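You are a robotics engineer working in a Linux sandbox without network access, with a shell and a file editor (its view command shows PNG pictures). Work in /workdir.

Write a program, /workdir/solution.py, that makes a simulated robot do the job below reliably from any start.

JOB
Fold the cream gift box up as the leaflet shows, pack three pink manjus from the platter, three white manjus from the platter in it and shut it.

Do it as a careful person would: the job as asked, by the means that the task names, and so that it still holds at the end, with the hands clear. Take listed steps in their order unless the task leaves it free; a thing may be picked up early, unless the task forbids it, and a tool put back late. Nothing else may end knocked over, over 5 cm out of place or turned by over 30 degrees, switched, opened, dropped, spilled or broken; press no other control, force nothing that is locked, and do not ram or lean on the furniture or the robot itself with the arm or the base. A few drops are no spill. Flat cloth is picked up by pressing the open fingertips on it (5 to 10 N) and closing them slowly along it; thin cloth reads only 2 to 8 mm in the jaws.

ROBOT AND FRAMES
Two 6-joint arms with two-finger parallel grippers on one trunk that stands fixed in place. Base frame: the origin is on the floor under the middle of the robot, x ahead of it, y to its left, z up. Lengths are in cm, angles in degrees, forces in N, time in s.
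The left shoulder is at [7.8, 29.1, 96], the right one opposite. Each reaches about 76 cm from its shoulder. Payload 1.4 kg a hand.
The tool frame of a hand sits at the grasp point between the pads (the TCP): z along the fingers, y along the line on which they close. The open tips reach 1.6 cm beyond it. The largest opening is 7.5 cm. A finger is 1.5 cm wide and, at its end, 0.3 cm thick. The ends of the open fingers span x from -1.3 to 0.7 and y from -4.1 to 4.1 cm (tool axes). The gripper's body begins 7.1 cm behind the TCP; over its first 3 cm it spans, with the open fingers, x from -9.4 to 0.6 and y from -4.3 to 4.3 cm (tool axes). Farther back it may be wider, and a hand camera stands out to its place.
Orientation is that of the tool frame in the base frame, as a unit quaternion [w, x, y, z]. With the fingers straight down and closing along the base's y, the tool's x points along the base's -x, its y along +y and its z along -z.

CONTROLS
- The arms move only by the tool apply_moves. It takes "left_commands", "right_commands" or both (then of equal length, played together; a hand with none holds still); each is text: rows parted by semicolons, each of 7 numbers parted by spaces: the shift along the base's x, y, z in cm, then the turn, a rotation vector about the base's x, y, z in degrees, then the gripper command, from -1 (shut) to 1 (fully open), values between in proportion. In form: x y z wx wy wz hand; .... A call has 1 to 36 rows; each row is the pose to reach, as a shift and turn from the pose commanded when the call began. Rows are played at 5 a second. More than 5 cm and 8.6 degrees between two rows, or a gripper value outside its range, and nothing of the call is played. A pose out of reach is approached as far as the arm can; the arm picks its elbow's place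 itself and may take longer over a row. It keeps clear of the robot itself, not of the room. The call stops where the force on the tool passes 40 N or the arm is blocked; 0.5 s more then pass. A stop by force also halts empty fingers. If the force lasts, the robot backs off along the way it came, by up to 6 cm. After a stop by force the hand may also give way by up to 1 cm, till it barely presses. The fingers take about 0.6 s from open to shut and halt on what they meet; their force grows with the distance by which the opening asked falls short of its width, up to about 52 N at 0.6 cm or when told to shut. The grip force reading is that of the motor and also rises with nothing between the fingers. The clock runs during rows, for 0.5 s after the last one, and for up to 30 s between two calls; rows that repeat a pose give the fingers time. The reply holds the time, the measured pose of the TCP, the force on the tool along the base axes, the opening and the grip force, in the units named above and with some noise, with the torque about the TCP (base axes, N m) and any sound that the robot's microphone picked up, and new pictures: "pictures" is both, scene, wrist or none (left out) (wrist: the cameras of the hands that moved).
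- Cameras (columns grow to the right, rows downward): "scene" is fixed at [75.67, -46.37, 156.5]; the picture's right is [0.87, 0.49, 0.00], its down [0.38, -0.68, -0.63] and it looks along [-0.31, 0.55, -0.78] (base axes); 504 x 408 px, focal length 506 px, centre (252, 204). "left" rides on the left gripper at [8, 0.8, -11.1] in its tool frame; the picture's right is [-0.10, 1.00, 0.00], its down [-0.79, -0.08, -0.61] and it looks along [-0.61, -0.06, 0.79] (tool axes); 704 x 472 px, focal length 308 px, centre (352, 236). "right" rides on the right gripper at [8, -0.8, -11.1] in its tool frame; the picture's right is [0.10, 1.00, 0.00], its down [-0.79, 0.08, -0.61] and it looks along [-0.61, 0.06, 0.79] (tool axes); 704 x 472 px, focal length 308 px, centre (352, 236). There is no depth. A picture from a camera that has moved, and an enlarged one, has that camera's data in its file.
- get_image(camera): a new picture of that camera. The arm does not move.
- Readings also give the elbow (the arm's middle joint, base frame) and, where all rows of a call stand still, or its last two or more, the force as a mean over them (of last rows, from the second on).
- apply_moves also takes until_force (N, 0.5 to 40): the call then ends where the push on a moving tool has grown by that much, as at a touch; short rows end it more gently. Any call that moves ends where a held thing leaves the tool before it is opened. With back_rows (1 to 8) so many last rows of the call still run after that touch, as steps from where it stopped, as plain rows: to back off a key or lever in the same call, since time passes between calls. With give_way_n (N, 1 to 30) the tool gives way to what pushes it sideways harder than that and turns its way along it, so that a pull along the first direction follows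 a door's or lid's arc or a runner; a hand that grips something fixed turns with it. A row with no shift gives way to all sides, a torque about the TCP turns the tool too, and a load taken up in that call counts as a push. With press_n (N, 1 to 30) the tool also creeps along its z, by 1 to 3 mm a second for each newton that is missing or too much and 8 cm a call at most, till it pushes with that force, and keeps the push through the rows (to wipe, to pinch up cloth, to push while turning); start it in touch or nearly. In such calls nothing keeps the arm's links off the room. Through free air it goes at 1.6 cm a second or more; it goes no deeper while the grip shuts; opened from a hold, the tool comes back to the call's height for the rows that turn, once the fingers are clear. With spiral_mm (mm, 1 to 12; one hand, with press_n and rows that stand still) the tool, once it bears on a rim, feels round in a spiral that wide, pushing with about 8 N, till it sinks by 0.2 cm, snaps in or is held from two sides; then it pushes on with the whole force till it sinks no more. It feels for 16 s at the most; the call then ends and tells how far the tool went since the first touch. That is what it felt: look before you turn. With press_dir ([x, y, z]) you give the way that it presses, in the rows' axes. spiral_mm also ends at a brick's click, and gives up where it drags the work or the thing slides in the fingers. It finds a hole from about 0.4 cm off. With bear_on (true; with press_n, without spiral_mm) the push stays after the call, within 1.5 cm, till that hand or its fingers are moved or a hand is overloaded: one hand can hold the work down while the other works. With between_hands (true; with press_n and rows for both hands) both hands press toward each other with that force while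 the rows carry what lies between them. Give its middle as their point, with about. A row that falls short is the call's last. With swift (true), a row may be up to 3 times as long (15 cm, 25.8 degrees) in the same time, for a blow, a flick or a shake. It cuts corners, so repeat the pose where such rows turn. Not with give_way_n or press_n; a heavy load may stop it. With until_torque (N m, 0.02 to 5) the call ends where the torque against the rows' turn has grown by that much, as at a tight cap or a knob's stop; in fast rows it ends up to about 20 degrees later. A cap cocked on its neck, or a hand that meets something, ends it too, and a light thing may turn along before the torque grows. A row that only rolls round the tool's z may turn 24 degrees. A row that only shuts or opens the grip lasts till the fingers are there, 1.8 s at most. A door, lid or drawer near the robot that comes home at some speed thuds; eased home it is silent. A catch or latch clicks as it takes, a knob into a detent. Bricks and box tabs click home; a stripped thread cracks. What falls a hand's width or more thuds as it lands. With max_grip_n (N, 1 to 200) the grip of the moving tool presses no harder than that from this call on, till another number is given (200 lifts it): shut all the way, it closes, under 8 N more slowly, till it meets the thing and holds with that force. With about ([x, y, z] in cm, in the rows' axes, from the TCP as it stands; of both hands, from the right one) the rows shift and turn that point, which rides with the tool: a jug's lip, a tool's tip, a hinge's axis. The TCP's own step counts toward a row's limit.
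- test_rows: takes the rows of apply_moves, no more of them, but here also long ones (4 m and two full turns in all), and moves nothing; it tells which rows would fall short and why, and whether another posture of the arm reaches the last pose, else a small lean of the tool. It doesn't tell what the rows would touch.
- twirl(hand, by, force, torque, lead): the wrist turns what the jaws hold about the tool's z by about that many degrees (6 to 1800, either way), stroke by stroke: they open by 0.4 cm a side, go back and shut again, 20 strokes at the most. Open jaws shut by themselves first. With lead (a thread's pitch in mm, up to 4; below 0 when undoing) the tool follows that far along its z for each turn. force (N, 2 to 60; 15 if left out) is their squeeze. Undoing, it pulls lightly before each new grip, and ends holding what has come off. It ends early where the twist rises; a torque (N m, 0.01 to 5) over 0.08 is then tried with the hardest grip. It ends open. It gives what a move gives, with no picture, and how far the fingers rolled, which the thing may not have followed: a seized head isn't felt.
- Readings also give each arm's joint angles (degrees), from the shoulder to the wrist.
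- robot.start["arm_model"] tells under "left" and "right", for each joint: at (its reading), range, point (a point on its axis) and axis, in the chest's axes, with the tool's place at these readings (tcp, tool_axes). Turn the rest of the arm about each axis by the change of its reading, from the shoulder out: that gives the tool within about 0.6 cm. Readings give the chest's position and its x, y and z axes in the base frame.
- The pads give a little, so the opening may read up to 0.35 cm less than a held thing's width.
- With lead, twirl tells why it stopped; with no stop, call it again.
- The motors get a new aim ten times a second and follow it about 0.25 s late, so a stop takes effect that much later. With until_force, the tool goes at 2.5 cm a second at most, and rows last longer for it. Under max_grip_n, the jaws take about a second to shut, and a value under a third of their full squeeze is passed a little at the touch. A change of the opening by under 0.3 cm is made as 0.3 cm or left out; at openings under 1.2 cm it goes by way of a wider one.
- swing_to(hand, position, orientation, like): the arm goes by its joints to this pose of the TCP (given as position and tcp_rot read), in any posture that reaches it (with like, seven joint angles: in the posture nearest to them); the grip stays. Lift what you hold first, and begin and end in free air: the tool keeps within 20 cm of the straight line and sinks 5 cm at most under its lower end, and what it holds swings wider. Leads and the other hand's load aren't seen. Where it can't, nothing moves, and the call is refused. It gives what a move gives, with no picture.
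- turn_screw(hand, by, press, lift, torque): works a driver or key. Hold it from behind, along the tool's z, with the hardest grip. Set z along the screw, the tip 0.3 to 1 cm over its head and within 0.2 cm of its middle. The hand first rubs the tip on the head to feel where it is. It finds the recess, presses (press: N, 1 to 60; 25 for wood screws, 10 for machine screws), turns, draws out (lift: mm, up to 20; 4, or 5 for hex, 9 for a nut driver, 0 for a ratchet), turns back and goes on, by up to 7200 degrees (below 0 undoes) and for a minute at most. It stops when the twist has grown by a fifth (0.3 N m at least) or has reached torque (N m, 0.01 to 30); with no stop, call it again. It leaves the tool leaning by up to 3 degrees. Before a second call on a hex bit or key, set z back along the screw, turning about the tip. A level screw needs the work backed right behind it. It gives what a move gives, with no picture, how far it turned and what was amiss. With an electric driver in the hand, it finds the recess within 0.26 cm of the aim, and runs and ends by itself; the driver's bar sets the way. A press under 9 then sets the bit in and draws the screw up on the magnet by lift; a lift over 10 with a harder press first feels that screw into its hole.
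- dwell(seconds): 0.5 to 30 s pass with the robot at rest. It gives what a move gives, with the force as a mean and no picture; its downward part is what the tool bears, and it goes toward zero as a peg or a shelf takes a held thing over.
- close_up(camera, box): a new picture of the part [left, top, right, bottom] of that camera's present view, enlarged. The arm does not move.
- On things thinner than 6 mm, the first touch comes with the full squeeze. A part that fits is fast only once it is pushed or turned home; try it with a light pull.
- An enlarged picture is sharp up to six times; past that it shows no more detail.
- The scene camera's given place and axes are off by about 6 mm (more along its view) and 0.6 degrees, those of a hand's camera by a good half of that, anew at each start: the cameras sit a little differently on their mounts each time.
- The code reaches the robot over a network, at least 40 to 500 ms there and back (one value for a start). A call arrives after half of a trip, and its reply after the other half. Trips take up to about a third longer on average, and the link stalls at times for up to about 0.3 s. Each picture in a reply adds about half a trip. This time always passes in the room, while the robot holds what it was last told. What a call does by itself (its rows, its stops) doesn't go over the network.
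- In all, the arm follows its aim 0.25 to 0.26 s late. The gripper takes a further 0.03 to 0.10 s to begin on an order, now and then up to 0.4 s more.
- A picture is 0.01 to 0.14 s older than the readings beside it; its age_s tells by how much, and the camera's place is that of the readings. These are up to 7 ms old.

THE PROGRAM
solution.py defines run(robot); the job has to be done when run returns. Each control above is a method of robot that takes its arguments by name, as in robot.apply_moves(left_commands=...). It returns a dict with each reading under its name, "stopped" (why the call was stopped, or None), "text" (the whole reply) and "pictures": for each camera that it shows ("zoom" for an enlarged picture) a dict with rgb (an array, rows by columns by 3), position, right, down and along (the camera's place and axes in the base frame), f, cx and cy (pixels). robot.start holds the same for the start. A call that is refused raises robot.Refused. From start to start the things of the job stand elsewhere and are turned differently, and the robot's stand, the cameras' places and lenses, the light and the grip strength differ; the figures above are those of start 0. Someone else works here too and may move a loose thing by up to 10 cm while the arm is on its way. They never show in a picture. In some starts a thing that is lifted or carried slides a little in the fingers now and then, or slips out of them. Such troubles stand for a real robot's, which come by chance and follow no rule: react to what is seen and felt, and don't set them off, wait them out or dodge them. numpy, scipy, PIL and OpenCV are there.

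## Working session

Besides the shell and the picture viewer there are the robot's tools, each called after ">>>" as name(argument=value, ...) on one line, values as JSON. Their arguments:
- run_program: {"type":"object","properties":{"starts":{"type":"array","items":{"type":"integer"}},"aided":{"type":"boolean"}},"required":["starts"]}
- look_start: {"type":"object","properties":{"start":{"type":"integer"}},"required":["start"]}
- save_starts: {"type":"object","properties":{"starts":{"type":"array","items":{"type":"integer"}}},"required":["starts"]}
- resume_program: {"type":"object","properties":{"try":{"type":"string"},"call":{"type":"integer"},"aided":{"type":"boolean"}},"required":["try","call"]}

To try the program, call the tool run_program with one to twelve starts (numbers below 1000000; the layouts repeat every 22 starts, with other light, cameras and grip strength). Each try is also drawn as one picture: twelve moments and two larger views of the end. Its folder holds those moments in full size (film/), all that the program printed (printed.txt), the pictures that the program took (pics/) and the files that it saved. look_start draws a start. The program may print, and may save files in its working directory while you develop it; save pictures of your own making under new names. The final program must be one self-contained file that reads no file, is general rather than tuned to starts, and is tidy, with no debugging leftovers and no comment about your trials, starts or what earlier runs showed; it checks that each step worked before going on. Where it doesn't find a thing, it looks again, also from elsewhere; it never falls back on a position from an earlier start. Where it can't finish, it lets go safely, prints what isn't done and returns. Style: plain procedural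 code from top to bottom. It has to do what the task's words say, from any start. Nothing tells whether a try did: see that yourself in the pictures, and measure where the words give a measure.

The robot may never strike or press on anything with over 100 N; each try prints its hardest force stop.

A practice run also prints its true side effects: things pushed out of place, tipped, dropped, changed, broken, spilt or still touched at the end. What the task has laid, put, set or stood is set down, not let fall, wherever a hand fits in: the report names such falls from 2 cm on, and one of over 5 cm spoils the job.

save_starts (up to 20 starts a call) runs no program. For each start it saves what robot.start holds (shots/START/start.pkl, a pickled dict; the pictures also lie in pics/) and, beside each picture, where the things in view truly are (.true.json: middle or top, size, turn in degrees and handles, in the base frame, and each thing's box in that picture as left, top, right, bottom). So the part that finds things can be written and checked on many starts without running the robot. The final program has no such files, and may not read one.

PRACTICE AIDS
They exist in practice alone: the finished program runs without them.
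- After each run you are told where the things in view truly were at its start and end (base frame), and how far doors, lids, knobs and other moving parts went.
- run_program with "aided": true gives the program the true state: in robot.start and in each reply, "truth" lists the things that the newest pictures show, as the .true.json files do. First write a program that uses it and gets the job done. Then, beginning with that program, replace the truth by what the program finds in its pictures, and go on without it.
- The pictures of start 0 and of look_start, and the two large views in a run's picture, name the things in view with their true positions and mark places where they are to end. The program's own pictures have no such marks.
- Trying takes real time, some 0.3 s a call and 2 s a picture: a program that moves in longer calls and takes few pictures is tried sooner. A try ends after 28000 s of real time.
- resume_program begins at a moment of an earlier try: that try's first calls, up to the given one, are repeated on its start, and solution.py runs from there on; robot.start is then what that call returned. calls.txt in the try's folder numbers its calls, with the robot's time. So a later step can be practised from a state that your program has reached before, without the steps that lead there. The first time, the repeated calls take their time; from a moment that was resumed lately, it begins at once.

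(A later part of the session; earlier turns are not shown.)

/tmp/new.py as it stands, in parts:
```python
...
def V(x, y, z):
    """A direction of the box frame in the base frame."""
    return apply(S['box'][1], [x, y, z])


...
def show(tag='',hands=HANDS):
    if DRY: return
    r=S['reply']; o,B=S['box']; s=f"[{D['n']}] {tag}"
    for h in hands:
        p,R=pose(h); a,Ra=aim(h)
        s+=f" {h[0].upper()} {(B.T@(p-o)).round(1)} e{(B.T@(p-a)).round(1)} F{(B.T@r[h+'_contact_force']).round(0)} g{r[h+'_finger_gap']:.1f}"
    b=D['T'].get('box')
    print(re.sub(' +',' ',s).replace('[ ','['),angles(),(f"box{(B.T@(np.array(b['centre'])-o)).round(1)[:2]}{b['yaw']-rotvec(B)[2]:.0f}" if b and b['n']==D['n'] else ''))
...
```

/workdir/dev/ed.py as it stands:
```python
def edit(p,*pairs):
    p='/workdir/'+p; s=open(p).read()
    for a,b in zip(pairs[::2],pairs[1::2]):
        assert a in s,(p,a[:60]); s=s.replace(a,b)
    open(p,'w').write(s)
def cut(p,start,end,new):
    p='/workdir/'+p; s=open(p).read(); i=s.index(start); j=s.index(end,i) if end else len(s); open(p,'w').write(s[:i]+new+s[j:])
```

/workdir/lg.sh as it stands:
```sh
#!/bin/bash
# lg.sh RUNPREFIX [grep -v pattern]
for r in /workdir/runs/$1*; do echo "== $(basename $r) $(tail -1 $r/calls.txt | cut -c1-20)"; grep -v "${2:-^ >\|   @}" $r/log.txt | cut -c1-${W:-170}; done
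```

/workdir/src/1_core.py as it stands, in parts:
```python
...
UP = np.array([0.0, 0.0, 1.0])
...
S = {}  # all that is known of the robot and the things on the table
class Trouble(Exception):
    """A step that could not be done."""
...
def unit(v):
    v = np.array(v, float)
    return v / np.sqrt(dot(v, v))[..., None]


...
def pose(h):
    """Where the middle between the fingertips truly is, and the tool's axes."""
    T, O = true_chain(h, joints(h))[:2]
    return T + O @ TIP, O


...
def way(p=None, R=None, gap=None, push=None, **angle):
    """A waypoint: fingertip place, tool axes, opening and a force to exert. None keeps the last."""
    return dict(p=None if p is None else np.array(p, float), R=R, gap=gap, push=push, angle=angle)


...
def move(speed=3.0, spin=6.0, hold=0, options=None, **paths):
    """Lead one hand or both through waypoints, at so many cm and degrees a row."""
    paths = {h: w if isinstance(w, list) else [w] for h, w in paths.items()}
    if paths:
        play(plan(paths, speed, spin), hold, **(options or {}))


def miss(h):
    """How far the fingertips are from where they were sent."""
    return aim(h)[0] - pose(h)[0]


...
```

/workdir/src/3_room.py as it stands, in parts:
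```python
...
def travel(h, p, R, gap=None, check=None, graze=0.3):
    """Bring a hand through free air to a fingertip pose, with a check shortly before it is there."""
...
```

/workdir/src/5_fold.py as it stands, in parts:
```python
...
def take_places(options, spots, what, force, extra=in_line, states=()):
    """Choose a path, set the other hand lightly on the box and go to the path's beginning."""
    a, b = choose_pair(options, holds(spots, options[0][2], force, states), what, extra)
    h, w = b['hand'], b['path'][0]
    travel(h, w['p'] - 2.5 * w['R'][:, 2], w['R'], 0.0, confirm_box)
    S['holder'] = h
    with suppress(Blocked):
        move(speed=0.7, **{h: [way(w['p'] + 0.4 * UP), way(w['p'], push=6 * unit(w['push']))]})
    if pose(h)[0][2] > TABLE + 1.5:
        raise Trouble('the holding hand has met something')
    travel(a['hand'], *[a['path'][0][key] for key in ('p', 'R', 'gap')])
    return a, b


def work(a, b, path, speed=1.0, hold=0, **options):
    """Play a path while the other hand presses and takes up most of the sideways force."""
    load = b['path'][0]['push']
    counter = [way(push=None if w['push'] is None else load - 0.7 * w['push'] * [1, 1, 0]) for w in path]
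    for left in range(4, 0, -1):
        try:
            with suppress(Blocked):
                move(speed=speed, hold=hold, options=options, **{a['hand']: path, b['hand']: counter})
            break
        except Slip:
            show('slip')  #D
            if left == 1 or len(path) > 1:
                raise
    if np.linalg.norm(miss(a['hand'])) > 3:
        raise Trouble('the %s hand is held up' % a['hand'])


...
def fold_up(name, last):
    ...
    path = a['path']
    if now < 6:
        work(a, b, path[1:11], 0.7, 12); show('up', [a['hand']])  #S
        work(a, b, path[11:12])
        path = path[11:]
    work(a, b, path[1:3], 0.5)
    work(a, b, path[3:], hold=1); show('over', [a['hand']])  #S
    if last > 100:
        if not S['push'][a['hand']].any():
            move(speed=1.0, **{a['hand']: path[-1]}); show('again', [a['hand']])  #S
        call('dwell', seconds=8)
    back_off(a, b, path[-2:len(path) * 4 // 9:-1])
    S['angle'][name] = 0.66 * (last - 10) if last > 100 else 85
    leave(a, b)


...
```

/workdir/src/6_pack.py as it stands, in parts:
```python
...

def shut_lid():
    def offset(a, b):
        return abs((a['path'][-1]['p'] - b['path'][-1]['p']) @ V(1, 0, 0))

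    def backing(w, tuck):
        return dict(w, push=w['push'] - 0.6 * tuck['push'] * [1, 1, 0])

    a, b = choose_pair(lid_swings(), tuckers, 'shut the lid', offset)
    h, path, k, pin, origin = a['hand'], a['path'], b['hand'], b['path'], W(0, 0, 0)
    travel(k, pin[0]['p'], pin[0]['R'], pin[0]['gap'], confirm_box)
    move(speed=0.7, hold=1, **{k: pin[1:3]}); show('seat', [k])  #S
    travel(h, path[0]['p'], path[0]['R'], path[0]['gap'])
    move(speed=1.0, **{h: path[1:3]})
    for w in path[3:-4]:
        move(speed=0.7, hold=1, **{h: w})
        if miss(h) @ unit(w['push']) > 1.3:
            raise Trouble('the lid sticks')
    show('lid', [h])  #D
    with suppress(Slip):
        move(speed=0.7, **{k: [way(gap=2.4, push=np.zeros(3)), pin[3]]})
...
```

```bash
cd /workdir; cat src/3_room.py; cat dev/ask.py; cat dev/lg.sh
```

```text
# ---------------------------------------------------------------- the hand as balls (x, [y,] z, radius in tool axes)
FINGER = np.array([(0.45, 1.45, 0.11), (-0.4, 1.45, 0.11), (0.3, 0, 0.25), (-1.7, 0, 0.25), (0.25, -1.3, 0.37),
                   (-1.3, -1.3, 0.37), (-2.8, -1.3, 0.37), (0, -3, 0.7), (-2, -3, 0.7), (-3.9, -3, 0.7),
                   (-0.5, -5.9, 1.2), (-2.5, -5.5, 1.2), (-4.5, -5.1, 1.2), (-6.5, -5.7, 1.1), (-8.5, -6.2, 1.0)])
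HAND = np.array([(x, s * r, z, r) for s in (1, -1) for x, z, r in FINGER]
                + [(x, y, -8.2, 1.3) for x in (-0.5, -3, -5.7, -8.3) for y in (-3.2, -1.1, 1.1, 3.2)]
                + [(-4.4, 0, z, 3.0) for z in (-11, -14, -17, -20)] + [(-7.8, 0, -10.3, 1.4)]
                + [(x, y, -8.2, 1.0) for x in (-1.5, -7.3) for y in (-4.7, 4.7)]
                + [(x, 0, -12.3, 0.8) for x in (0, 2, 4, 6)] + [(8.7, 0, -12.2, 1.9)])
ON_FINGER = np.arange(len(HAND) + 10) < 2 * len(FINGER)
ON_PALM = np.r_[HAND[:, 2] == -8.2, [False] * 10]
SLIDE = np.outer(np.sign(HAND[:, 1]) * (1 * ON_FINGER[:-10] - (np.abs(HAND[:, 1]) > 4.5)), [0, 0.5, 0])
MARGIN = np.r_[np.where(HAND[:, 2] < -10.5, 1.0, 1.8), [1.0] * 10]
RADII = np.r_[HAND[:, 3], 3.8, np.linspace(4, 5, 9)]
BULK = [10, 14, 25, 29, 30, 33, 42, 45, 47, 49, 56, 59, 60, 62, 64, 66]


def balls(h, q, gap, model=true_chain):
    """Centres of the balls that make up the hand and the forearm."""
    T, O, P, _ = model(h, q)
    local = HAND[:, :3] + np.asarray(gap)[..., None, None] * SLIDE
    wrist, z = P[..., 4, :], O[..., 2]
    motor = wrist + 2 * unit(cross(z, cross(wrist - P[..., 5, :], z)))
    forearm = P[..., 3:4, :] + np.linspace(0, 1, 9)[:, None] * (P[..., 2:3, :] - P[..., 3:4, :])
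    return np.concatenate([T[..., None, :] + local @ O.swapaxes(-1, -2), motor[..., None, :], forearm], -2)


def box_distance(points, half):
    d = np.maximum(np.abs(points) - half, 0)
    return np.sqrt(dot(d, d))


# ---------------------------------------------------------------- finding room
BAR = np.array([(4, 0, 83.9), (12, 42, 2.4)])
WHY = [0]  #D


def radial(h, p):
    return unit((p - [6, SIDE[h] * 30, 0]) * [1, 1, 0])


def from_shoulder(h, p):
    return np.linalg.norm(p[:2] - [6, SIDE[h] * 30])


def tool(h, p, pitch, side=0, roll=0):
    """Tool axes pitched away from the shoulder, leant sideways and rolled."""
    r = radial(h, p)
    return turn(side * r) @ turn(-pitch * cross(UP, r)) @ frame(-UP, -r) @ turn(np.multiply.outer(roll, UP))


def rough_posture(h, p, R):
    """Joint angles for fingertip poses by the arm's plain geometry, or None where it is too short."""
    wrist, z = p + R @ [-4.4, 0, -18.3], R[..., 2]
    r = radial(h, wrist)
    across = cross(UP, r)
    link = unit(z - across * dot(z, across)[..., None])
    d = wrist - 7.4 * link - [6, SIDE[h] * 30, 96] - 2 * r
    cosine = (dot(d, d) - 26.4 ** 2 - 25.2 ** 2) / (2 * 26.4 * 25.2)
    if np.abs(cosine).max() > 0.985:
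        return None
    bend = np.arccos(cosine)
    shoulder = np.arctan2(dot(d, r), d[..., 2]) - np.arctan2(25.2 * np.sin(bend), 26.4 + 25.2 * cosine)
    pitch = np.arctan2(dot(link, r), link[..., 2]) % (2 * np.pi)
    axis = cross(link, across)
    q = np.stack([-SIDE[h] * np.arctan2(r[..., 1], r[..., 0]), shoulder, bend + 0.24, pitch - shoulder - bend - 0.24,
                  np.arccos(-SIDE[h] * dot(z, across)),
                  -SIDE[h] * np.arctan2(dot(R[..., 1], axis), -dot(R[..., 0], axis))], -1)
    return np.degrees(q) - S['cal'][h][:6]


def posture(h, p, R, spare=(5, 5, 5, 5, 5, 3)):
    """Joint angles for fingertip poses, or None where one of them is out of reach."""
    lo, hi = S['arm'][h]['range']
    q = rough_posture(h, p, R)
    if q is None or np.any(q < lo - 5) or np.any(q > hi + 5):
        return None
    T, O = true_chain(h, q)[:2]
    q = rough_posture(h, 2 * p - T - O @ TIP, R @ O.swapaxes(-1, -2) @ R)
    return q if q is not None and np.all(q > lo + spare) and np.all(q < hi - spare) else None


@lru_cache(maxsize=512)
def slabs(angles):
    """Axes and middles of the panels in the box frame."""
    poses = panel_poses(dict(angles))
    return np.array([R for R, _ in poses.values()]), np.array([t + R @ MIDDLES[k] for k, (R, t) in poses.items()])


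def clearance(h, q, gap, angles=({},), touch=(), push=None):
    """The room that the arm has to the robot, the table and the things on it at each posture; and its balls."""
    true, asked = balls(h, q, gap), balls(h, q if push is None else led(h, q, push), gap, chain)
    free = {False: -RADII, True: 99 * ON_FINGER - RADII}
    room = {'robot': np.minimum(box_distance(asked - BAR[0], BAR[1]) - MARGIN, box_distance(true - BAR[0], BAR[1]) - 0.5) - RADII,
            'post': (box_distance(asked - [6, SIDE[h] * 30, 91], [1.5, 1.5, 5]) - 5.2 - RADII)[:, :-4],
            'table': true[..., 2] - TABLE + free['table' in touch]}
    for name, (centre, axes, half) in S['things'].items():
        room[name] = box_distance((true - centre) @ axes, half) + free[name in touch]
    if S['manjus']:
        d = true[:, :, None] - np.array([m['at'] for m in S['manjus']])
        beside = np.maximum(np.hypot(d[..., 0], d[..., 1]) - 0.9, 0)
        room['manjus'] = np.hypot(beside, d[..., 2]).min(-1) - 1.4 - RADII
    room = {name: r.min(-1) for name, r in room.items()}
    if 'box' in S:
        o, B = S['box']
        R, t = map(np.array, zip(*[slabs(tuple({**S['angle'], **angle}.items())) for angle in angles]))
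        away = box_distance((((true - o) @ B)[:, None] - t[:, :, None]) @ R, HALVES[:, None]) - RADII
        flat = (R[..., 2, 2] > 0.99) & (t[..., 2] < 0.5) & ('table' in touch)
        away += 99 * (flat | [name in touch for name in PANELS])[..., None] * ON_FINGER
        away += 1.2 * ('palm' in touch) * np.isin(list(PANELS), ('fw', 'wt', 'iw', 'rfe', 'lfe'))[:, None] * ON_PALM
        room.update(zip(PANELS, away.min(-1).T))
    WHY[0] = min((r.min(), k) for k, r in room.items())  #D
    return np.min(list(room.values()), 0), np.array([true, asked])


def apart(a, b, some=slice(None)):
    """The room between two arms, for each posture of the second."""
    a, b, r = a[:, :, some], b[:, :, some], RADII[some]
    gaps = [(cdist(b[i].reshape(-1, 3), a[i].reshape(-1, 3)) - np.tile(r, a.shape[1])).min(1) for i in (0, 1)]
    return (np.minimum(gaps[0] - 0.7, gaps[1] - 2.0).reshape(-1, len(r)) - r).min(1)


def rate(h, path, touch):
    """The least room along a path, and the balls that the arm fills on it."""
    q = posture(h, np.array([w['p'] for w in path]), np.array([w['R'] for w in path]))
    if q is None:
        return -99.0, None
    push = np.array([np.zeros(3) if w['push'] is None else w['push'] for w in path])
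    room, filled = clearance(h, q, [w['gap'] for w in path], [w['angle'] for w in path], touch, push)
    return room.min(), filled


def ranked(options, enough=1.5, keep=200):
    """Options (cost, hand, path, what may be touched) that have room, best first by room less cost."""
    found = []
    for cost, h, path, touch in sorted(options, key=lambda o: o[0]):
        room, filled = rate(h, path, touch)
        if room > -0.3:
            cost += 0.5 * min(S['attempt'], 2) * S['dice'].random()
            found.append(dict(cost=cost, hand=h, path=path, room=min(room, enough), balls=filled))
            found[-1]['why'] = WHY[0]  #D
        if len(found) >= keep:
            break
    return sorted(found, key=lambda o: o['cost'] - o['room'])


def choose(options, what):
    found = ranked(options)
    if not found:
        raise NoRoom('no room to ' + what)
    debug(what, found[0])  #D
    return found[0]


def choose_pair(options, helpers, what, extra=lambda a, b: 0.0):
    """The best working path together with a place for the other hand."""
    best, support = (-99.0,), {}
    for a in ranked(options):
        h = OTHER[a['hand']]
        if h not in support:
            support[h] = ranked(helpers(h), keep=600)
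        if a['room'] - a['cost'] <= best[0] or not support[h]:
            continue
        bounds = apart(a['balls'][:, ::-3], np.stack([b['balls'][:, -2] for b in support[h]], 1), BULK)
        for b, bound in zip(support[h], bounds):
            room, cost = min(a['room'], b['room']), a['cost'] + b['cost']
            if bound > -0.3 and min(room, bound) - cost > best[0] and min(room, bound) - cost - extra(a, b) > best[0]:
                room = min(room, apart(a['balls'], b['balls'][:, -3:]).min())
                if room > -0.3:
                    best = max(best, (room - cost - extra(a, b), a, b), key=lambda o: o[0])
    if len(best) == 1:
        raise NoRoom('no room to ' + what)
    debug(what, *best[1:])  #D
    return best[1:]


def joint_rows(h, stops, gap):
    """Rows that lead through the given joint angles."""
    rows = []
    for a, b in zip(stops, stops[1:]):
        marks = [chain(h, a + f * (b - a)) for f in np.linspace(0, 1, 5)]
        steps = max(max(np.linalg.norm(u[0] - v[0]) / 3.0, np.linalg.norm(rotvec(u[1] @ v[1].T)) / 6.0)
                    for u, v in zip(marks, marks[1:]))
        n = max(1, int(np.ceil(4 * steps)))
        rows += [(a + f * (b - a), gap, np.zeros(3)) for f in np.arange(1, n + 1) / n]
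    return rows


def exact(h, p, R):
    q = posture(h, p, R, spare=2.0)
    if q is not None:
        q, short = solve(h, p - R @ TIP, R, q)
        if short < 0.1:
            return q
    return None


def route(h, goal, gap):
    """Rows that lead to the given joint angles with the most room, and by how much they graze something."""
    start, k, dice = S['aim'][h], OTHER[h], S['dice']
    other = clearance(k, S['aim'][k][None], S['grip'][k], push=S['push'][k])[1]
    lo, hi = S['arm'][h]['range']

    def raised(q, height):
        T, R = true_chain(h, q)[:2]
        p = T + R @ TIP
        rise = max(0.0, TABLE + height - p[2])
        found = (exact(h, p + rise * UP - back * rise * radial(h, p), R) for back in (0.0, 0.5, 1.0) if rise)
        return [q for q in found if q is not None][:1]

    def judged(stops):
        rows = joint_rows(h, [start] + stops + [goal], gap)
        room, filled = clearance(h, np.array([start] + [row[0] for row in rows]), gap)
        room, steps = np.minimum(room, apart(other, filled)), 0.4 * np.arange(len(room))
        lack = np.maximum(np.minimum(2.0, np.minimum(room[0] + steps, room[-1] + steps[::-1])) - room, 0)
        return dict(cost=lack.max() + 0.1 * lack.sum() + 0.01 * len(rows), lack=lack.max(), stops=stops, rows=rows,
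                    graze=min(room[0], room[-1], 0) - room.min())

    best = judged([])
    for via, height in product(([], [exact(h, *parked(h))]), (8, 12, 17, 23)):
        if best['lack'] > 0.2:
            best = min(best, judged(raised(start, height) + via + raised(goal, height)), key=lambda o: o['cost'])
    for _ in range(250):
        if best['lack'] > 0.3:
            stops, i = list(best['stops']), dice.integers(len(best['stops']) + 1)
            a, b = ([start] + stops + [goal])[i:i + 2]
            moved = i < len(stops) and dice.random() < 0.6
            q = b if moved else a + dice.random() * (b - a)
            stops[i:i + moved] = [np.clip(q + dice.normal(size=6) * dice.random() * [8, 8, 10, 14, 16, 25], lo + 3, hi - 3)]
            best = min(best, judged(stops), key=lambda o: o['cost'])
    if best['lack'] > 0.5: print('   travel lack', h, round(best['lack'], 1), round(best['graze'], 1))  #D
    return best['rows'], best['graze']


def travel(h, p, R, gap=None, check=None, graze=0.3):
    """Bring a hand through free air to a fingertip pose, with a check shortly before it is there."""
    goal = exact(h, p, R)
    if goal is None:
        raise Trouble('the %s hand cannot reach %s' % (h, np.round(p, 1)))
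    if S['push'][h].any():
        move(**{h: way(push=np.zeros(3))})
    rows, grazes = route(h, goal, S['grip'][h] if gap is None else gap)
    if grazes > graze:
        raise Trouble('no free way for the %s hand' % h)
    if check:
        T, O = true_chain(h, np.array([row[0] for row in rows]))[:2]
        far = max(1, np.sum(np.linalg.norm(T + O @ TIP - p, axis=1) > 3))
        play({h: rows[:far]})
        check()
        rows = rows[far:]
    play({h: rows})


def parked(h, aside=0.0):
    p = np.array([28.0, 48, 88] if h == 'left' else [24.0, -44, 88]) + aside * np.array([-14, 10 * SIDE[h], 3])
    return p, tool(h, p, 15)


def park(*hands, aside=0.0):
    for h in hands:
        if np.linalg.norm(aim(h)[0] - parked(h, aside)[0]) > 1:
            travel(h, *parked(h, aside), graze=2.0)
        reset_command(h)


def withdraw():
    """Stop pushing, let go of the card and take the hands away, last the one that holds the box down."""
    def press(h):
        if not S['push'][h].any():
            move(**{h: way(push=-10 * UP)})

    def relax(h):
        if h in low or S['push'][h].any():
            move(speed=1.0, **{h: way(*pose(h), push=np.zeros(3))})

    def let_go(h):
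        if h in low and 0.15 < S['reply'][h + '_finger_gap'] < wide[h] - 0.4:
            move(hold=4, **{h: way(gap=wide[h])})

    def lift(h):
        p, R = aim(h)
        rise = np.clip(TABLE + 11 - p[2], 2, 8)
        ends = [p + rise * (unit(UP - R[:, 2]) - back * radial(h, p)) for back in (0, 0.3, 0.6)]
        for end in [end for end in ends if h in low and exact(h, end, R) is not None][:1]:
            move(speed=1.0, options=dict(max_grip_n=200), **{h: way(end)})
            low.remove(h)

    holder, S['holder'], S['slack'] = S['holder'], None, 6.0
    low = [h for h in HANDS if pose(h)[0][2] < TABLE + 14]
    wide = {h: min(7.5, S['reply'][h + '_finger_gap'] + (4 if holder else 2)) for h in HANDS}
    first, second = sorted(HANDS, key=lambda h: (h == holder, -pose(h)[0][2]))
    order, steps = (relax, let_go, let_go, let_go, lift, lift, park), [] if holder else [(relax, second)]
    for step in order:
        steps += [(press, second)] * bool(holder) + [(step, first)]
    for step, h in steps + [(step, second) for step in order] + [(park, first)]:
        try:
            step(h)
        except Trouble as trouble:
            print('While withdrawing: %s' % trouble)
    S['slack'] = 1.2
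exec(open('/workdir/dev/t9.py').read())
from collections import Counter
import sys
D=load(sys.argv[1],int(sys.argv[2])); globals().update({k:v for k,v in G.items() if k[0]!='_' and k not in('S','D')})
print({k:round(float(v)) for k,v in S['angle'].items()}, S['box'][0]@BEARING, S['front'],S['back'],S['things']['platter'][0]@BEARING)
for h in HANDS: print(S['cal'][h][:6],S['cal'][h][12:18])
_r=G['ranked']
def rk(options,enough=1.5,keep=200):
    out=_r(options,enough,keep); c=Counter(); best={}
    for cost,h,path,touch in options[:900]:
        G['WHY'][0]=(0,'reach'); r,_=rate(h,path,touch); k=h[0]+':'+G['WHY'][0][1]; c[k]+=1; best[k]=max(best.get(k,-99),r)
    print('   why',len(out),'of',len(options),*[f'{k} n{n} {best[k]:.1f};' for k,n in c.most_common(8)])
    return out
G['ranked']=rk
class E(Exception): pass
def dbg(w,*os):
    o,B=S['box']; print(w,*[f"{a['hand'][0]} c{a['cost']:.1f} {a['why'][1]}{a['why'][0]:.1f} p{(B.T@(a['path'][0]['p']-o)).round(0)} z{(B.T@a['path'][0]['R'][:,2]).round(1)[:2]}" for a in os]); G['AB']=os; raise E
G['debug']=dbg
for s in sys.argv[3:]:
    try: exec(s)
    except (E,Trouble) as e: print(e)
#!/bin/bash
# lg.sh run_start 'from-regex' lines [width]
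grep -v '   @\|   off \|   reset ' /workdir/runs/${1%_*}_start${1#*_}/log.txt | awk -v p="$2" '$0~p{f=1} f' | sed -e 's/; the commanded pose.*//' -e 's/the move ended early: //' -e 's/\. /  /g' -e 's/\.\]/]/g' -e 's/  */ /g' | head -${3:-40} | cut -c1-${4:-150}
```

```bash
cd /workdir; dev/lg.sh 106_31 'shut the lid' 40 260; grep -n 'shut the lid' -B12 runs/106_start31/log.txt | head -40 | cut -c1-220
```

```text
Trying to shut the lid: no room to shut the lid
 = [530] look u19.0 v31.7 -45 q0.79 e[ 0 -0.2] 1 bw26 l-0 lf59
 > move the box l c0.3 manjus1.4 p[10 0 7] z[0 0] 
[536] moved L [10.6 0 3 ] e[-0.6 -0.2 -0.4] F[-4 -1 -0] g0.2 rs=89 box[1.1 0.7]1
 = [539] look u19.3 v31.9 -45 q0.81 e[-0 -0.1] 1
 > shut the lid l c1.7 rbe1.0 p[3 28 10] z[0.6 -0.2] r c1.7 robot-0.3 p[3 -10 7] z[-0.2 0.6] ap1.1
[544] seat R [3.4 -12.3 -0 ] e[0.4 -4.9 -4.7] F[-0 0 2] g1.8 box[0.8 0.4]1
[560] lid L [2.9 6.4 5.7] e[-0.1 1.3 -0.7] F[0 5 -1] g7.4 bw=90 l=7 box[ 0.6 -3.3]-3
[562] free L [2.8 5.2 5.8] e[-0.2 0.3 -0.4] F[3 4 -2] g7.4 bw=74 l=5 box[-0.5 -7 ]-8
 = [563] look u19.1 v31.4 -54 q0.28 e[-5.7 -4.3] 1 rbe87/91 wt80/88 iw100/91 bw90/74 l9/5 rlw108/103 llw117
[565] tuck L [2.6 4.3 5.8] e[-0.4 -0.6 -0.4] F[1 1 -0] g7.4 R [3.7 -3.5 9.6] e[0.7 1.6 0.9] F[1 -1 1] g0.0 box[-0.7 -7.8]-9
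[566] in L [1.9 3.4 4.5] e[-1.1 -1 -1 ] F[1 3 1] g7.4 R [3.6 -3.9 7.3] e[0.6 1.8 1.2] F[0 -0 1] g0.0 bw=82 box[-0.8 -8 ]-9
[571] press L [-0.9 4.3 1.6] e[-3.9 0.1 -3.2] F[-0 2 2] g7.4 bw=90 box[-0.9 -8.1]-8
 = [576] look u18.9 v32.6 -51 q0.26 e[-7.5 -5.9] -3 bw106/44 l100/3 lf-3/57
 = [578] look u17.7 v23.1 -54 q0.73 e[ 0.1 -0.1] 0 bw43 l4 lf57
 > move the box l c0.3 manjus1.4 p[10 -0 7] z[0 0] 
[585] moved L [10.6 10.5 3.1] e[-0.3 -0.3 -0.3] F[-6 -2 -1] g0.2 bw=43 box[1.3 9.6]10
 = [589] look u19.6 v31.9 -45 q0.80 e[ 0 -0.2] 1
 > shut the lid l c1.7 rbe1.0 p[3 24 15] z[0.5 -0.2] r c2.3 robot-0.1 p[3 -10 7] z[-0.2 0.6] ap1.2
[594] seat R [3.3 -12.1 0.3] e[0.3 -4.7 -4.5] F[-0 1 1] g1.8 box[0.8 0.5]1
[608] lid L [3 6.3 5.6] e[-0 1.2 -0.9] F[1 6 -1] g7.4 bw=90 l=9 box[ 0.9 -3.3]-5
[610] free L [2.8 5.2 5.7] e[-0.2 0.3 -0.5] F[2 3 -0] g7.4 bw=72 l=6 box[-0 -7.4]-8
 = [611] look u19.4 v28.3 -52 q0.28 e[-3.4 -2.7] -1 wt80/88 iw100/91 bw89/72 l-1/6
[613] tuck L [2.6 4.3 5.8] e[-0.4 -0.5 -0.4] F[-0 0 -1] g7.4 R [3.7 -3.6 9.5] e[0.7 1.4 0.8] F[-0 -1 0] g0.0 bw=76 box[-0.1 -7.6]-8
[614] in L [2.2 3.5 4.4] e[-0.8 -1 -1.1] F[1 2 1] g7.4 R [3.6 -3.9 7.3] e[0.6 1.7 1.2] F[-1 -1 1] g0.0 bw=85 box[-0.1 -7.7]-8
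[619] press L [0.1 4.7 1.8] e[-2.9 0.4 -2.9] F[0 1 1] g7.4 bw=89 box[-0.1 -7.7]-8
 = [624] look u19.8 v31.7 -51 q0.30 e[-6.4 -5.2] -2 bw94/44 l87/4 lf81/57
 = [626] look u18.7 v23.5 -54 q0.70 e[ 0.1 -0.2] 1 bw44 l5 lf57
 > move the box l c0.3 manjus1.4 p[10 0 7] z[0 0] 
[633] moved L [9.6 10 2.9] e[-0.4 -0.2 -0.5] F[-2 -2 -1] g0.2 bw=44 box[0.3 8.9]10
 = [637] look u19.5 v31.8 -45 q0.78 e[ 0 -0.2] 1
 > shut the lid l c1.7 rbe1.1 p[3 24 16] z[0.6 -0.4] r c1.6 robot-0.2 p[3 -10 7] z[-0.2 0.6] ap1.1
[642] seat R [3.3 -12.3 -0 ] e[0.3 -4.9 -4.7] F[0 1 2] g1.8 box[0.8 0.5]1
[656] lid L [2.9 6.2 5.6] e[-0.1 1.2 -0.8] F[-1 3 -0] g7.4 bw=90 l=12 rbe=90 box[ 0.9 -3.1]-5
[658] free L [2.9 5.2 5.8] e[-0.1 0.3 -0.4] F[2 2 -1] g7.4 wt=88 iw=92 bw=78 l=9 box[-0.2 -6.3]-8
 = [659] look u19.1 v29.5 -52 q0.29 e[-3.6 -2.9] -1 wt80/88 iw100/92 bw90/78 l9 rlw110 llw114 lf60
[661] tuck L [2.6 4.2 5.9] e[-0.4 -0.7 -0.3] F[1 1 -0] g7.4 R [3.7 -3.4 9.7] e[0.7 1.6 1 ] F[1 -2 -1] g0.0 bw=73 box[-0.7 -7.9]-9
[662] in L [1.7 3.2 4.3] e[-1.3 -1.3 -1.3] F[2 2 0] g7.4 R [3.5 -3.9 7.4] e[0.5 1.8 1.4] F[-1 0 2] g0.0 bw=78 l=8 box[-0.9 -8.6]-9
[667] press L [-1 4.4 1.4] e[-4 0.2 -3.3] F[1 1 -0] g7.4 bw=84 box[-1.1 -8.7]-9
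 = [672] look u18.9 v31.0 -52 q0.29 e[-6.9 -5.4] -2 bw90/44 l91/6 lf66/57
158-[499] down R [27.3 4.9 1.4] e[-0.2 -0.1 -0.1] F[-0. -1. 0.] g7.0  box[0.8 0.4]1
159-[500] grip R [27.2 4.8 1.1] e[-0.2 -0.2 -0.3] F[-2. -3. 1.] g4.4  box[0.8 0.4]1
160-[505] set R [-6.3 3.2 0.7] e[-0.2 -0.3 -0.2] F[-0. 1. 1.] g4.4  box[0.8 0.4]1
161- = [509] look u19.1 v31.7 -45 q0.77 e[-0. -0.2] 1
162-   @ 510 cpu 66 wall 850
163- > pack r c0.5 platter3.8 p[27. 13. 7.] z[0.2 0.6] r c0.9 manjus0.4 p[6. 3. 7.] z[0.6 0.3] r c2.9 manjus3.5 p[27. 13. 7.] z[0.2 0.6] 
164-   food 513 right [0.7] [4.]
165-[518] down R [27.5 12.8 2.3] e[-0. -0. 0.] F[-0. 1. 2.] g7.0  box[0.8 0.4]1
166-[519] grip R [27.5 12.8 2. ] e[-0. -0. -0.2] F[-0. -2. 1.] g4.3  box[0.8 0.4]1
167-[524] set R [6.3 3.3 1.6] e[-0. -0.2 -0.2] F[-0. -0. 0.] g4.3  box[0.8 0.4]1
168- = [528] look u19.0 v31.7 -45 q0.77 e[ 0. -0.2] 1
169-   @ 529 cpu 69 wall 899
170:Trying to shut the lid: no room to shut the lid
171- = [530] look u19.0 v31.7 -45 q0.79 e[ 0. -0.2] 1 bw26 l-0 lf59
172-   @ 531 cpu 74 wall 909
173- > move the box l c0.3 manjus1.4 p[10. 0. 7.] z[0. 0.] 
174-[536] moved L [10.6 0. 3. ] e[-0.6 -0.2 -0.4] F[-4. -1. -0.] g0.2 rs=89 box[1.1 0.7]1
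175- = [539] look u19.3 v31.9 -45 q0.81 e[-0. -0.1] 1
176-   @ 540 cpu 76 wall 938
177: > shut the lid l c1.7 rbe1.0 p[3. 28. 10.] z[0.6 -0.2] r c1.7 robot-0.3 p[3. -10. 7.] z[-0.2 0.6] ap1.1
--
180-[562] free L [2.8 5.2 5.8] e[-0.2 0.3 -0.4] F[3. 4. -2.] g7.4 bw=74 l=5 box[-0.5 -7. ]-8
181- = [563] look u19.1 v31.4 -54 q0.28 e[-5.7 -4.3] 1 rbe87/91 wt80/88 iw100/91 bw90/74 l9/5 rlw108/103 llw117
182-[565] tuck L [2.6 4.3 5.8] e[-0.4 -0.6 -0.4] F[1. 1. -0.] g7.4 R [3.7 -3.5 9.6] e[0.7 1.6 0.9] F[1. -1. 1.] g0.0  box[-0.7 -7.8]-9
183-[566] in L [1.9 3.4 4.5] e[-1.1 -1. -1. ] F[1. 3. 1.] g7.4 R [3.6 -3.9 7.3] e[0.6 1.8 1.2] F[0. -0. 1.] g0.0 bw=82 box[-0.8 -8. ]-9
184-[571] press L [-0.9 4.3 1.6] e[-3.9 0.1 -3.2] F[-0. 2. 2.] g7.4 bw=90 box[-0.9 -8.1]-8
185- = [576] look u18.9 v32.6 -51 q0.26 e[-7.5 -5.9] -3 bw106/44 l100/3 lf-3/57
186- = [578] look u17.7 v23.1 -54 q0.73 e[ 0.1 -0.1] 0 bw43 l4 lf57
187-   @ 579 cpu 88 wall 1123
188- > move the box l c0.3 manjus1.4 p[10. -0. 7.] z[0. 0.] 
189-[585] moved L [10.6 10.5 3.1] e[-0.3 -0.3 -0.3] F[-6. -2. -1.] g0.2 bw=43 box[1.3 9.6]10
190- = [589] look u19.6 v31.9 -45 q0.80 e[ 0. -0.2] 1
191-   @ 590 cpu 90 wall 1164
192: > shut the lid l c1.7 rbe1.0 p[3. 24. 15.] z[0.5 -0.2] r c2.3 robot-0.1 p[3. -10. 7.] z[-0.2 0.6] ap1.2
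--
195-[610] free L [2.8 5.2 5.7] e[-0.2 0.3 -0.5] F[2. 3. -0.] g7.4 bw=72 l=6 box[-0.  -7.4]-8
196- = [611] look u19.4 v28.3 -52 q0.28 e[-3.4 -2.7] -1 wt80/88 iw100/91 bw89/72 l-1/6
197-[613] tuck L [2.6 4.3 5.8] e[-0.4 -0.5 -0.4] F[-0. 0. -1.] g7.4 R [3.7 -3.6 9.5] e[0.7 1.4 0.8] F[-0. -1. 0.] g0.0 bw=76 box[-0.1 -7.6]-8
198-[614] in L [2.2 3.5 4.4] e[-0.8 -1. -1.1] F[1. 2. 1.] g7.4 R [3.6 -3.9 7.3] e[0.6 1.7 1.2] F[-1. -1. 1.] g0.0 bw=85 box[-0.1 -7.7]-8
199-[619] press L [0.1 4.7 1.8] e[-2.9 0.4 -2.9] F[0. 1. 1.] g7.4 bw=89 box[-0.1 -7.7]-8
```

```bash
cd /workdir; for r in runs/099_start* runs/098_start* runs/097_start* runs/096_start*; do f=$r/log.txt; [ -f $f ] && (echo -n "$r "; grep -m1 '> shut the lid' $f | cut -c1-140; grep -m1 ' seat ' $f | cut -c1-140); done 2>/dev/null | head -80
```

```text
runs/099_start106  > shut the lid l c0.8 lf2.5 p[-0. 28. 10.] z[0.6 -0.4] r c0.9 robot-0.2 p[-0. -10. 7.] z[-0.2 0.6] ap0.1
[523] seat R [-0.1 -7.9 4.4] e[-0.1 -0.5 -0.3] F[2. -6. 15.] g1.8  box[0.2 0.3]-0
runs/099_start108  > shut the lid l c1.3 rbe1.0 p[3. 28. 10.] z[0.5 -0.2] r c1.4 robot0.9 p[3. -10. 7.] z[-0.2 0.6] ap0.7
[256] seat R [3.1 -7.1 2.1] e[-0.7 0.1 -0.2] F[-3. 3. 6.] g0.9 wt=62 iw=117 box[0.4 0.8]-0
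runs/099_start22  > shut the lid l c0.8 leaflet2.0 p[-0. 28. 11.] z[0.6 -0.4] r c0.9 robot0.8 p[0. -10. 7.] z[-0.2 0.6] ap0.6
[334] seat R [3.4 -7.2 2.1] e[-0.4 0. -0.2] F[-2. 3. 5.] g0.9 wt=63 iw=116 box[0.8 0.7]-1
runs/099_start26  > shut the lid l c1.3 rbe0.9 p[3. 28. 10.] z[0.5 -0.2] r c1.4 robot1.3 p[3. -10. 7.] z[-0.2 0.6] ap1.5
[450] seat R [3.2 -7.9 4.3] e[0.2 -0.5 -0.4] F[2. -6. 15.] g1.9 fw=90 box[-0.7  0.2]1
runs/099_start31 [238] seat R [-4.2 -6.9 3.3] e[-0.4 0.4 1. ] F[1. 2. 12.] g1.2 wt=42 iw=123 box[0.8 0.9]0
runs/099_start39  > shut the lid l c1.3 rbe1.0 p[3. 28. 10.] z[0.5 -0.2] r c1.4 robot1.4 p[3. -10. 7.] z[-0.2 0.6] ap1.0
[255] seat R [-3.3 -7.2 2.1] e[0.5 0.1 -0.2] F[0. 2. 5.] g0.9 wt=65 iw=115 box[0.2 0.5]-0
runs/097_start44  > shut the lid l c0.8 leaflet2.2 p[0. 28. 10.] z[0.6 -0.4] r c0.9 robot0.4 p[0. -10. 7.] z[-0.2 0.6] ap0.6
[236] seat R [-3.9 -7.1 2.2] e[-0.1 0.1 -0.1] F[1. -0. 3.] g0.9 wt=59 iw=120 box[0.7 0.3]0
runs/097_start47  > shut the lid l c1.0 rbe2.2 p[1. 28. 11.] z[0.6 -0.4] r c1.1 robot0.8 p[1. -10. 7.] z[-0.2 0.6] ap1.4
[247] seat R [-3.8 -7.2 2.1] e[0. 0.1 -0.2] F[1. -1. 3.] g0.9 iw=120 box[0.9 0.4]0
runs/097_start48  > shut the lid l c1.0 rbe2.2 p[2. 28. 10.] z[0.6 -0.4] r c1.1 robot0.6 p[1. -10. 7.] z[-0.2 0.6] ap1.2
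[220] seat R [-3.7 -7.2 2.1] e[0.1 0.1 -0.2] F[0. 2. 4.] g0.9 wt=59 iw=120 box[-0.2  0.6]1
runs/097_start49  > shut the lid l c1.1 rbe2.0 p[2. 28. 10.] z[0.5 -0.2] r c1.1 robot0.6 p[1. -10. 7.] z[-0.2 0.6] ap0.3
[219] seat R [-4. -7.1 2.5] e[-0.2 0.2 0.2] F[-0. 2. 6.] g0.9 iw=120 box[1.  1.5]0
runs/097_start50  > shut the lid l c1.1 rbe1.1 p[3. 28. 10.] z[0.6 -0.4] r c1.4 robot1.4 p[3. -10. 7.] z[-0.2 0.6] ap1.5
[293] seat R [-3.8 -7.2 2.4] e[0. 0. 0.1] F[4. -1. 5.] g0.8  box[0.8 0.1]0
runs/097_start51  > shut the lid l c1.3 rbe1.0 p[3. 28. 10.] z[0.5 -0.2] r c1.4 robot0.2 p[3. -10. 7.] z[-0.2 0.6] ap0.4
[302] seat R [3.4 -7.2 2. ] e[-0.4 0.1 -0.3] F[-2. 3. 7.] g0.9 wt=59 iw=120 box[0.5 1. ]-0
runs/097_start52  > shut the lid l c1.0 rbe2.2 p[1. 28. 10.] z[0.6 -0.4] r c1.1 robot1.6 p[2. -10. 7.] z[-0.2 0.6] ap2.0
[235] seat R [-3.7 -7.2 2.5] e[0.1 0.1 0.2] F[2. -2. 3.] g0.8  box[-0.2 -0.8]-0
runs/097_start54  > shut the lid l c1.1 rbe2.0 p[1. 29. 9.] z[0.5 -0.2] r c1.1 robot0.7 p[2. -10. 7.] z[-0.2 0.6] ap1.5
[260] seat R [-3.8 -7.1 2.2] e[0. 0.2 -0.1] F[1. 1. 5.] g0.9 wt=59 iw=120 box[-0.6 -0.4]1
runs/097_start55  > shut the lid l c1.3 rbe1.0 p[3. 28. 10.] z[0.5 -0.2] r c1.4 robot1.4 p[3. -10. 7.] z[-0.2 0.6] ap1.5
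[238] seat R [-3.9 -7.1 2.4] e[-0.1 0.1 0.1] F[0. -1. 4.] g0.9 iw=120 box[-0.2 -0.1]0
runs/097_start56  > shut the lid l c1.0 rbe2.2 p[2. 28. 10.] z[0.6 -0.4] r c1.1 robot1.5 p[2. -10. 7.] z[-0.2 0.6] ap1.8
[237] seat R [-3.9 -7. 2.2] e[-0.1 0.3 -0.1] F[1. 1. 4.] g0.9 iw=120 box[0.7 0.1]0
runs/097_start57  > shut the lid l c1.1 rbe2.0 p[2. 28. 10.] z[0.5 -0.2] r c0.9 robot0.7 p[1. -10. 7.] z[-0.2 0.7] ap0.3
[234] seat R [-3.6 -7.3 1.8] e[0.2 -0. -0.5] F[1. 2. 3.] g0.9 wt=60 iw=120 box[1.5 0.8]0
runs/097_start62  > shut the lid l c1.0 lf2.4 p[-0. 28. 10.] z[0.5 -0.2] r c0.9 robot-0.1 p[0. -10. 7.] z[-0.2 0.6] ap0.1
[265] seat R [-3.7 -7.1 2.4] e[0.1 0.1 0.1] F[3. 2. 6.] g0.8  box[0.7 0.1]0
runs/096_start22 [314] seat R [-3.3 -7.5 2.2] e[0.5 -0.3 -0.1] F[2. -1. 3.] g0.9 wt=66 iw=114 box[1.2 0.3]2
```

```bash
cd /workdir; ls runs/106_start31/film runs/106_start31/pics | head -40; sed -n 538,548p runs/106_start31/calls.txt | cut -c1-400; cat dev/hooks.py | head -120
```

```text
runs/106_start31/film:
00_756s.png
01_840s.png
02_993s.png
03_1108s.png
04_1230s.png
05_1370s.png
06_1577s.png
07_1703s.png
08_1828s.png
09_1954s.png
10_2204s.png
11_2221s.png

runs/106_start31/pics:
320_zoom.json
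320_zoom.png
323_zoom.json
323_zoom.png
347_zoom.json
347_zoom.png
348_scene.json
348_scene.png
349_zoom.json
349_zoom.png
350_zoom.json
350_zoom.png
352_zoom.json
352_zoom.png
358_zoom.json
358_zoom.png
359_zoom.json
359_zoom.png
362_zoom.json
362_zoom.png
384_zoom.json
384_zoom.png
385_zoom.json
385_zoom.png
392_zoom.json
538 1481.2 s apply_moves
539 1481.4 s close_up
540 1483.6 s close_up
541 1488.8 s apply_moves
542 1489.0 s close_up
543 1490.3 s apply_moves
544 1493.3 s apply_moves
545 1497.3 s apply_moves
546 1499.2 s apply_moves
547 1501.1 s apply_moves
548 1503.0 s apply_moves

# ======== dev helpers
import pickle, os, glob, time
from collections import Counter
np.set_printoptions(precision=2, suppress=True, linewidth=200)
D={'n':0,'T':{},'M':[],'shown':{}}
DRY=globals().get('DRY',False)
_call=call
def note(r):
    t=r.get('truth')
    if t:
        for x in t:
            if 'manju' in x['name']: continue
            k=x['name'].replace('cream gift box','').strip() or 'box'
            if 'now' in x: k=''.join(w[0] for w in k.split())
            D['T'][k]=dict(x,n=D['n'])
        D['M']=[x for x in t if 'manju' in x['name']]
def call(name,**k):
    r=_call(name,**k); D['n']+=1; note(r)
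    if name not in ('close_up','get_image'):
        for l in r['text'].split('\n'):
            if l and not l.startswith(('clock','left_','right_','chest','left joints allow','right joints allow','stops so far')): print('   #',D['n'],l[:200])
    return r
def dump(tag,extra=None):
    if not DRY: pickle.dump(({a:b for a,b in S.items() if a not in('robot','reply')},D,{a:b for a,b in S['reply'].items() if a not in('pictures','truth')},extra),open('%s_%d.pkl'%(tag,D['n']),'wb'))
def resumed(robot,steps):
    if not RESUME or (robot.start['clock']<1 and not DRY): note(robot.start); return steps[:globals().get('LAST',9)]
    for run,n,first in RESUME if isinstance(RESUME,list) else [RESUME]:
        a,b,r,_=pickle.load(open(glob.glob('/workdir/runs/%s/'%run)[0]+'state_%d.pkl'%n,'rb'))
        if np.abs(np.subtract(r['right_joint angles'],robot.start['right_joint angles'])).max()<0.5 and abs(r['clock']-robot.start['clock'])<8: break
    S.update(a); D.update(b); D['shown']={}
    if DRY: S['reply']=r
    return first if isinstance(first,list) else steps[first:]
def tbox():
    b=D['T']['box']; return np.array([b['centre'][0],b['centre'][1],72.0]),turn([0,0,b['yaw']])
def angles():
    return ' '.join(f"{k}={v['now']:.0f}" for k,v in D['T'].items() if 'now' in v and v['n']==D['n'] and abs(v['now']-D['shown'].get(k,0))>0.9 and not D['shown'].update({k:v['now']}))
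def show(tag='',hands=HANDS):
    if DRY: return
    r=S['reply']; o,B=S['box']; s=f"[{D['n']}] {tag}"
    for h in hands:
        p,R=pose(h); a,Ra=aim(h)
        s+=f" {h[0].upper()} {(B.T@(p-o)).round(1)} e{(B.T@(p-a)).round(1)} F{(B.T@r[h+'_contact_force']).round(0)} g{r[h+'_finger_gap']:.1f}"
    b=D['T'].get('box')
    print(re.sub(' +',' ',s).replace('[ ','['),angles(),(f"box{(B.T@(np.array(b['centre'])-o)).round(1)[:2]}{b['yaw']-rotvec(B)[2]:.0f}" if b and b['n']==D['n'] else ''))
def debug(what,*os):
    o,B=S['box']
    print(re.sub(' +',' ',' > '+what+' '+' '.join(f"{a['hand'][0]} c{a['cost']:.1f} {a['why'][1]}{a['why'][0]:.1f} p{(B.T@(a['path'][0]['p']-o)).round(0)} z{(B.T@a['path'][0]['R'][:,2]).round(1)[:2]}" for a in os)).replace('[ ','['),'ap%.1f'%apart(os[0]['balls'],os[1]['balls'][:,-3:]).min() if len(os)>1 and what!='pack' else '')
_ranked=ranked
def ranked(options, enough=1.5, keep=200):
    out=_ranked(options, enough, keep)
    if not out and DRY and globals().get('WHYALL'):
        c=Counter(); best={}
        for cost,h,path,touch in options[:600]:
            WHY[0]=(0,'reach'); r,_=rate(h,path,touch); k=h[0]+':'+WHY[0][1]; c[k]+=1; best[k]=max(best.get(k,-99),r)
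        print('   why',len(out),'of',len(options),*[f'{k} n{n} {best[k]:.1f};' for k,n in c.most_common(6)])
    return out
import builtins
def print(*a,**k):
    if DRY or str(a[0]).startswith(('Stopped','The box is')): builtins.print(*a,**k)
    if not DRY:
        with open('log.txt','a') as f: builtins.print(*a,**k,file=f)
```

```bash
cd /workdir; cp bak/src_099/1_core.py src/1_core.py
cat > /tmp/e.py <<'EOF'
from ed import *
edit('src/5_fold.py',
"""    with suppress(Blocked):
        move(speed=0.7, **{h: [way(w['p'] + 0.4 * UP), way(w['p'], push=6 * unit(w['push']))]})
""","""    move(speed=0.7, **{h: [way(w['p'] + 0.4 * UP), way(w['p'], push=6 * unit(w['push']))]})
""",
"""            with suppress(Blocked):
                move(speed=speed, hold=hold, options=options, **{a['hand']: path, b['hand']: counter})
""","""            move(speed=speed, hold=hold, options=options, **{a['hand']: path, b['hand']: counter})
""",
"""        if not S['push'][a['hand']].any():
            move(speed=1.0, **{a['hand']: path[-1]}); show('again', [a['hand']])  #S
""","")
edit('src/6_pack.py',
"""def shut_lid():
""",'''def pin_wall(h, path):
    """Bear on the top of the front wall with one finger, a little farther in each time that it slides off."""
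    travel(h, path[0]['p'], path[0]['R'], path[0]['gap'], confirm_box)
    for inward in (0.0, 0.5, 1.0):
        move(speed=0.7, hold=1, **{h: [dict(w, p=w['p'] + V(0, inward, 0)) for w in path[1:3]]}); show('seat', [h])  #S
        if np.linalg.norm(miss(h)) < 2:
            return
        move(speed=1.0, **{h: [way(*pose(h), push=np.zeros(3)), path[0]]})
    raise Trouble('the finger slides off the front wall')


def shut_lid():
''',
"""    travel(k, pin[0]['p'], pin[0]['R'], pin[0]['gap'], confirm_box)
    move(speed=0.7, hold=1, **{k: pin[1:3]}); show('seat', [k])  #S
""","""    pin_wall(k, pin)
""")
EOF
cd dev; PYTHONPATH=. python3 /tmp/e.py; cd ..; diff -r bak/src_099 src; ls runs/106_start31/state_5* ; cat dev/watch.py | head -60
```

```text
diff -r bak/src_099/5_fold.py src/5_fold.py
112c112,114
<     move(speed=1.0, **{h: [way(push=np.zeros(3)), way(p - 2.5 * R[:, 2])]})
---
>     with suppress(Stop):
>         move(**{h: way(push=np.zeros(3))})
>     move(speed=1.0, **{h: way(p - 2.5 * R[:, 2])})
379a382,383
> # Presses on the wall top: the grip, the force, the further tipping, and how high the fingertips may stand before it.
> PRESSES = [(12, 29, 8, 3.2), (12, 29, 8, 3.2), (12, 32, 10, 3.4), (10, 32, 14, 3.5), (16, 35, 14, 3.6), (10, 35, 10, 3.7), (12, 35, 18, 3.8)]
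403c407,409
<         options.append((abs(tilt) * 5 + (0.2 - lean) * 3, h, path, ('iw', 'wt', 'fw', 'rfe', 'lfe', 'base', 'palm')))
---
>         q = posture(h, path[-1]['p'], path[-1]['R'])
>         straight_elbow = 0 if q is None else max(0, 45 - q[2]) / 8
>         options.append((abs(tilt) * 5 + (0.2 - lean) * 3 + straight_elbow, h, path, ('iw', 'wt', 'fw', 'rfe', 'lfe', 'base', 'palm')))
427,428c433,434
<     for grip, force, lever in ((12, 29, 8), (12, 29, 8), (12, 32, 10), (10, 32, 14), (16, 35, 14), (10, 35, 10), (12, 35, 18)):
<         with suppress(Stop):
---
>     for grip, force, lever, highest in PRESSES:
>         with suppress(Trouble):
431,432c437,438
<         if pinched and pose(h)[0][2] < TABLE + 3.2:
<             with suppress(Stop):
---
>         if pinched and pose(h)[0][2] < TABLE + highest:
>             with suppress(Trouble):
439,440c445,447
<             work(a, b, [tipped]); show('relaxed', [h])  #S
<         with suppress(Stop):
---
>             with suppress(Trouble):
>                 work(a, b, [tipped]); show('relaxed', [h])  #S
>         with suppress(Trouble):
446c453
<     with suppress(Stop):
---
>     with suppress(Trouble):
diff -r bak/src_099/6_pack.py src/6_pack.py
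282a283,293
> def pin_wall(h, path):
>     """Bear on the top of the front wall with one finger, a little farther in each time that it slides off."""
>     travel(h, path[0]['p'], path[0]['R'], path[0]['gap'], confirm_box)
>     for inward in (0.0, 0.5, 1.0):
>         move(speed=0.7, hold=1, **{h: [dict(w, p=w['p'] + V(0, inward, 0)) for w in path[1:3]]}); show('seat', [h])  #S
>         if np.linalg.norm(miss(h)) < 2:
>             return
>         move(speed=1.0, **{h: [way(*pose(h), push=np.zeros(3)), path[0]]})
>     raise Trouble('the finger slides off the front wall')
> 
> 
292,293c303
<     travel(k, pin[0]['p'], pin[0]['R'], pin[0]['gap'], confirm_box)
<     move(speed=0.7, hold=1, **{k: pin[1:3]}); show('seat', [k])  #S
---
>     pin_wall(k, pin)
runs/106_start31/state_510.pkl
runs/106_start31/state_529.pkl
runs/106_start31/state_531.pkl
runs/106_start31/state_540.pkl
runs/106_start31/state_579.pkl
runs/106_start31/state_590.pkl

# ======== logs against the truth, and checkpoints
T0=time.time()
def small(view): return {k:v for k,v in view.items() if k not in('tone','picture')}
def seen(kind,view,creases,res,guess):
    box,a,q=res; n=D['n']; b=D['T'].get('box'); o=box[0]@BEARING; s=''
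    if b and b['n']==n:
        e=np.array(b['centre'])-box[0]; D.setdefault('e0',e); s=f"e{(e-D['e0'])[:2].round(1)} {b['yaw']-rotvec(box[1])[2]:.0f}"
    tr={k:v['now'] for k,v in D['T'].items() if 'now' in v and v['n']==n}
    if kind=='look' or q<0.65:
        print(re.sub(' +',' ',f" = [{n}] {kind} u{o[0]:.1f} v{o[1]:.1f} {rotvec(box[1])[2]:.0f} q{q:.2f} {s}"),*[f"{k}{a.get(k,0):.0f}"+(f"/{tr[k]:.0f}" if k in tr and abs(tr[k]-a.get(k,0))>2.5 else '') for k in PANELS if k in creases or abs(a.get(k,0)-S['angle'].get(k,0))>2.5 or abs(tr.get(k,a.get(k,0))-a.get(k,0))>4])
    pickle.dump(dict(kind=kind,view=small(view),creases=creases,prior=dict(S['angle']),guess=guess,res=res,truth=tr,tbox=b if b and b['n']==n else None),open('v_%d.pkl'%n,'wb'))
def seen_food(view,found,h=None):
    e0=D.get('e0',np.zeros(3))*[1,1,0]; M=D['M']
    err=[min([np.linalg.norm(x['centre']-e0-m['at']) for x in M if m['colour'] in x['name']]+[9]) for m in found]
    if h or len(found)<sum(not m['packed'] for m in S['manjus']) or max(err+[0])>0.8 or not S['manjus']: print('   food',D['n'],h or '',np.round(err,1),np.round([m['score'] for m in found]))
    if h or S['angle'].get('bw',0)>10 or not S['manjus']: pickle.dump(dict(view=small(view),M=M,e0=e0,h=h,S={k:S[k] for k in('box','things','manjus','angle')}),open('f_%d.pkl'%D['n'],'wb'))
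def checkpoint(): dump('state'); print('   @',D['n'],'cpu %d wall %d'%(time.process_time(),time.time()-T0))
if DRY:
    def look(*c): S['angle']={k:np.float64(v+S['dice'].normal()) for k,v in S['angle'].items()}
    def confirm_box(): pass
    def sight_lid(e): return 62
    _sp=push_platter
    def push_platter(*a):
        c=S['things']['platter'][0]; _sp(*a); d=S['things']['platter'][0]-c
        for m in S['manjus']:
            if not m['packed']: m['at']=m['at']+d
    def glance(box,c): return box,S['angle'],1
    def sight_manju(h,m): return m['at']
    def survey():
        S['box']=tbox(); S['manjus']=[dict(colour=x['name'].split()[0],at=np.array(x['centre']),seen=True,packed=False) for x in D['M']]
        c=np.mean([m['at'] for m in S['manjus']],0); S['things']['platter']=(np.array([c[0],c[1],72.4]),BEARING,PLATTER)
        pic=S['robot'].start['pictures']['scene']; globals()['scene_view']=lambda: view_of(pic,*given(pic)); find_bounds()
        print('front',S['front'],'true',(c@BEARING)[1]-24,'back',S['back'])
        park(*HANDS)
        for h in HANDS:
            n=0
            for st in STANCES:
                for w in over_blank(h,*st) if n<5 else (): travel(h,w['p'],w['R'],7.5); n+=1
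            print('views',h,n); park(h)
```

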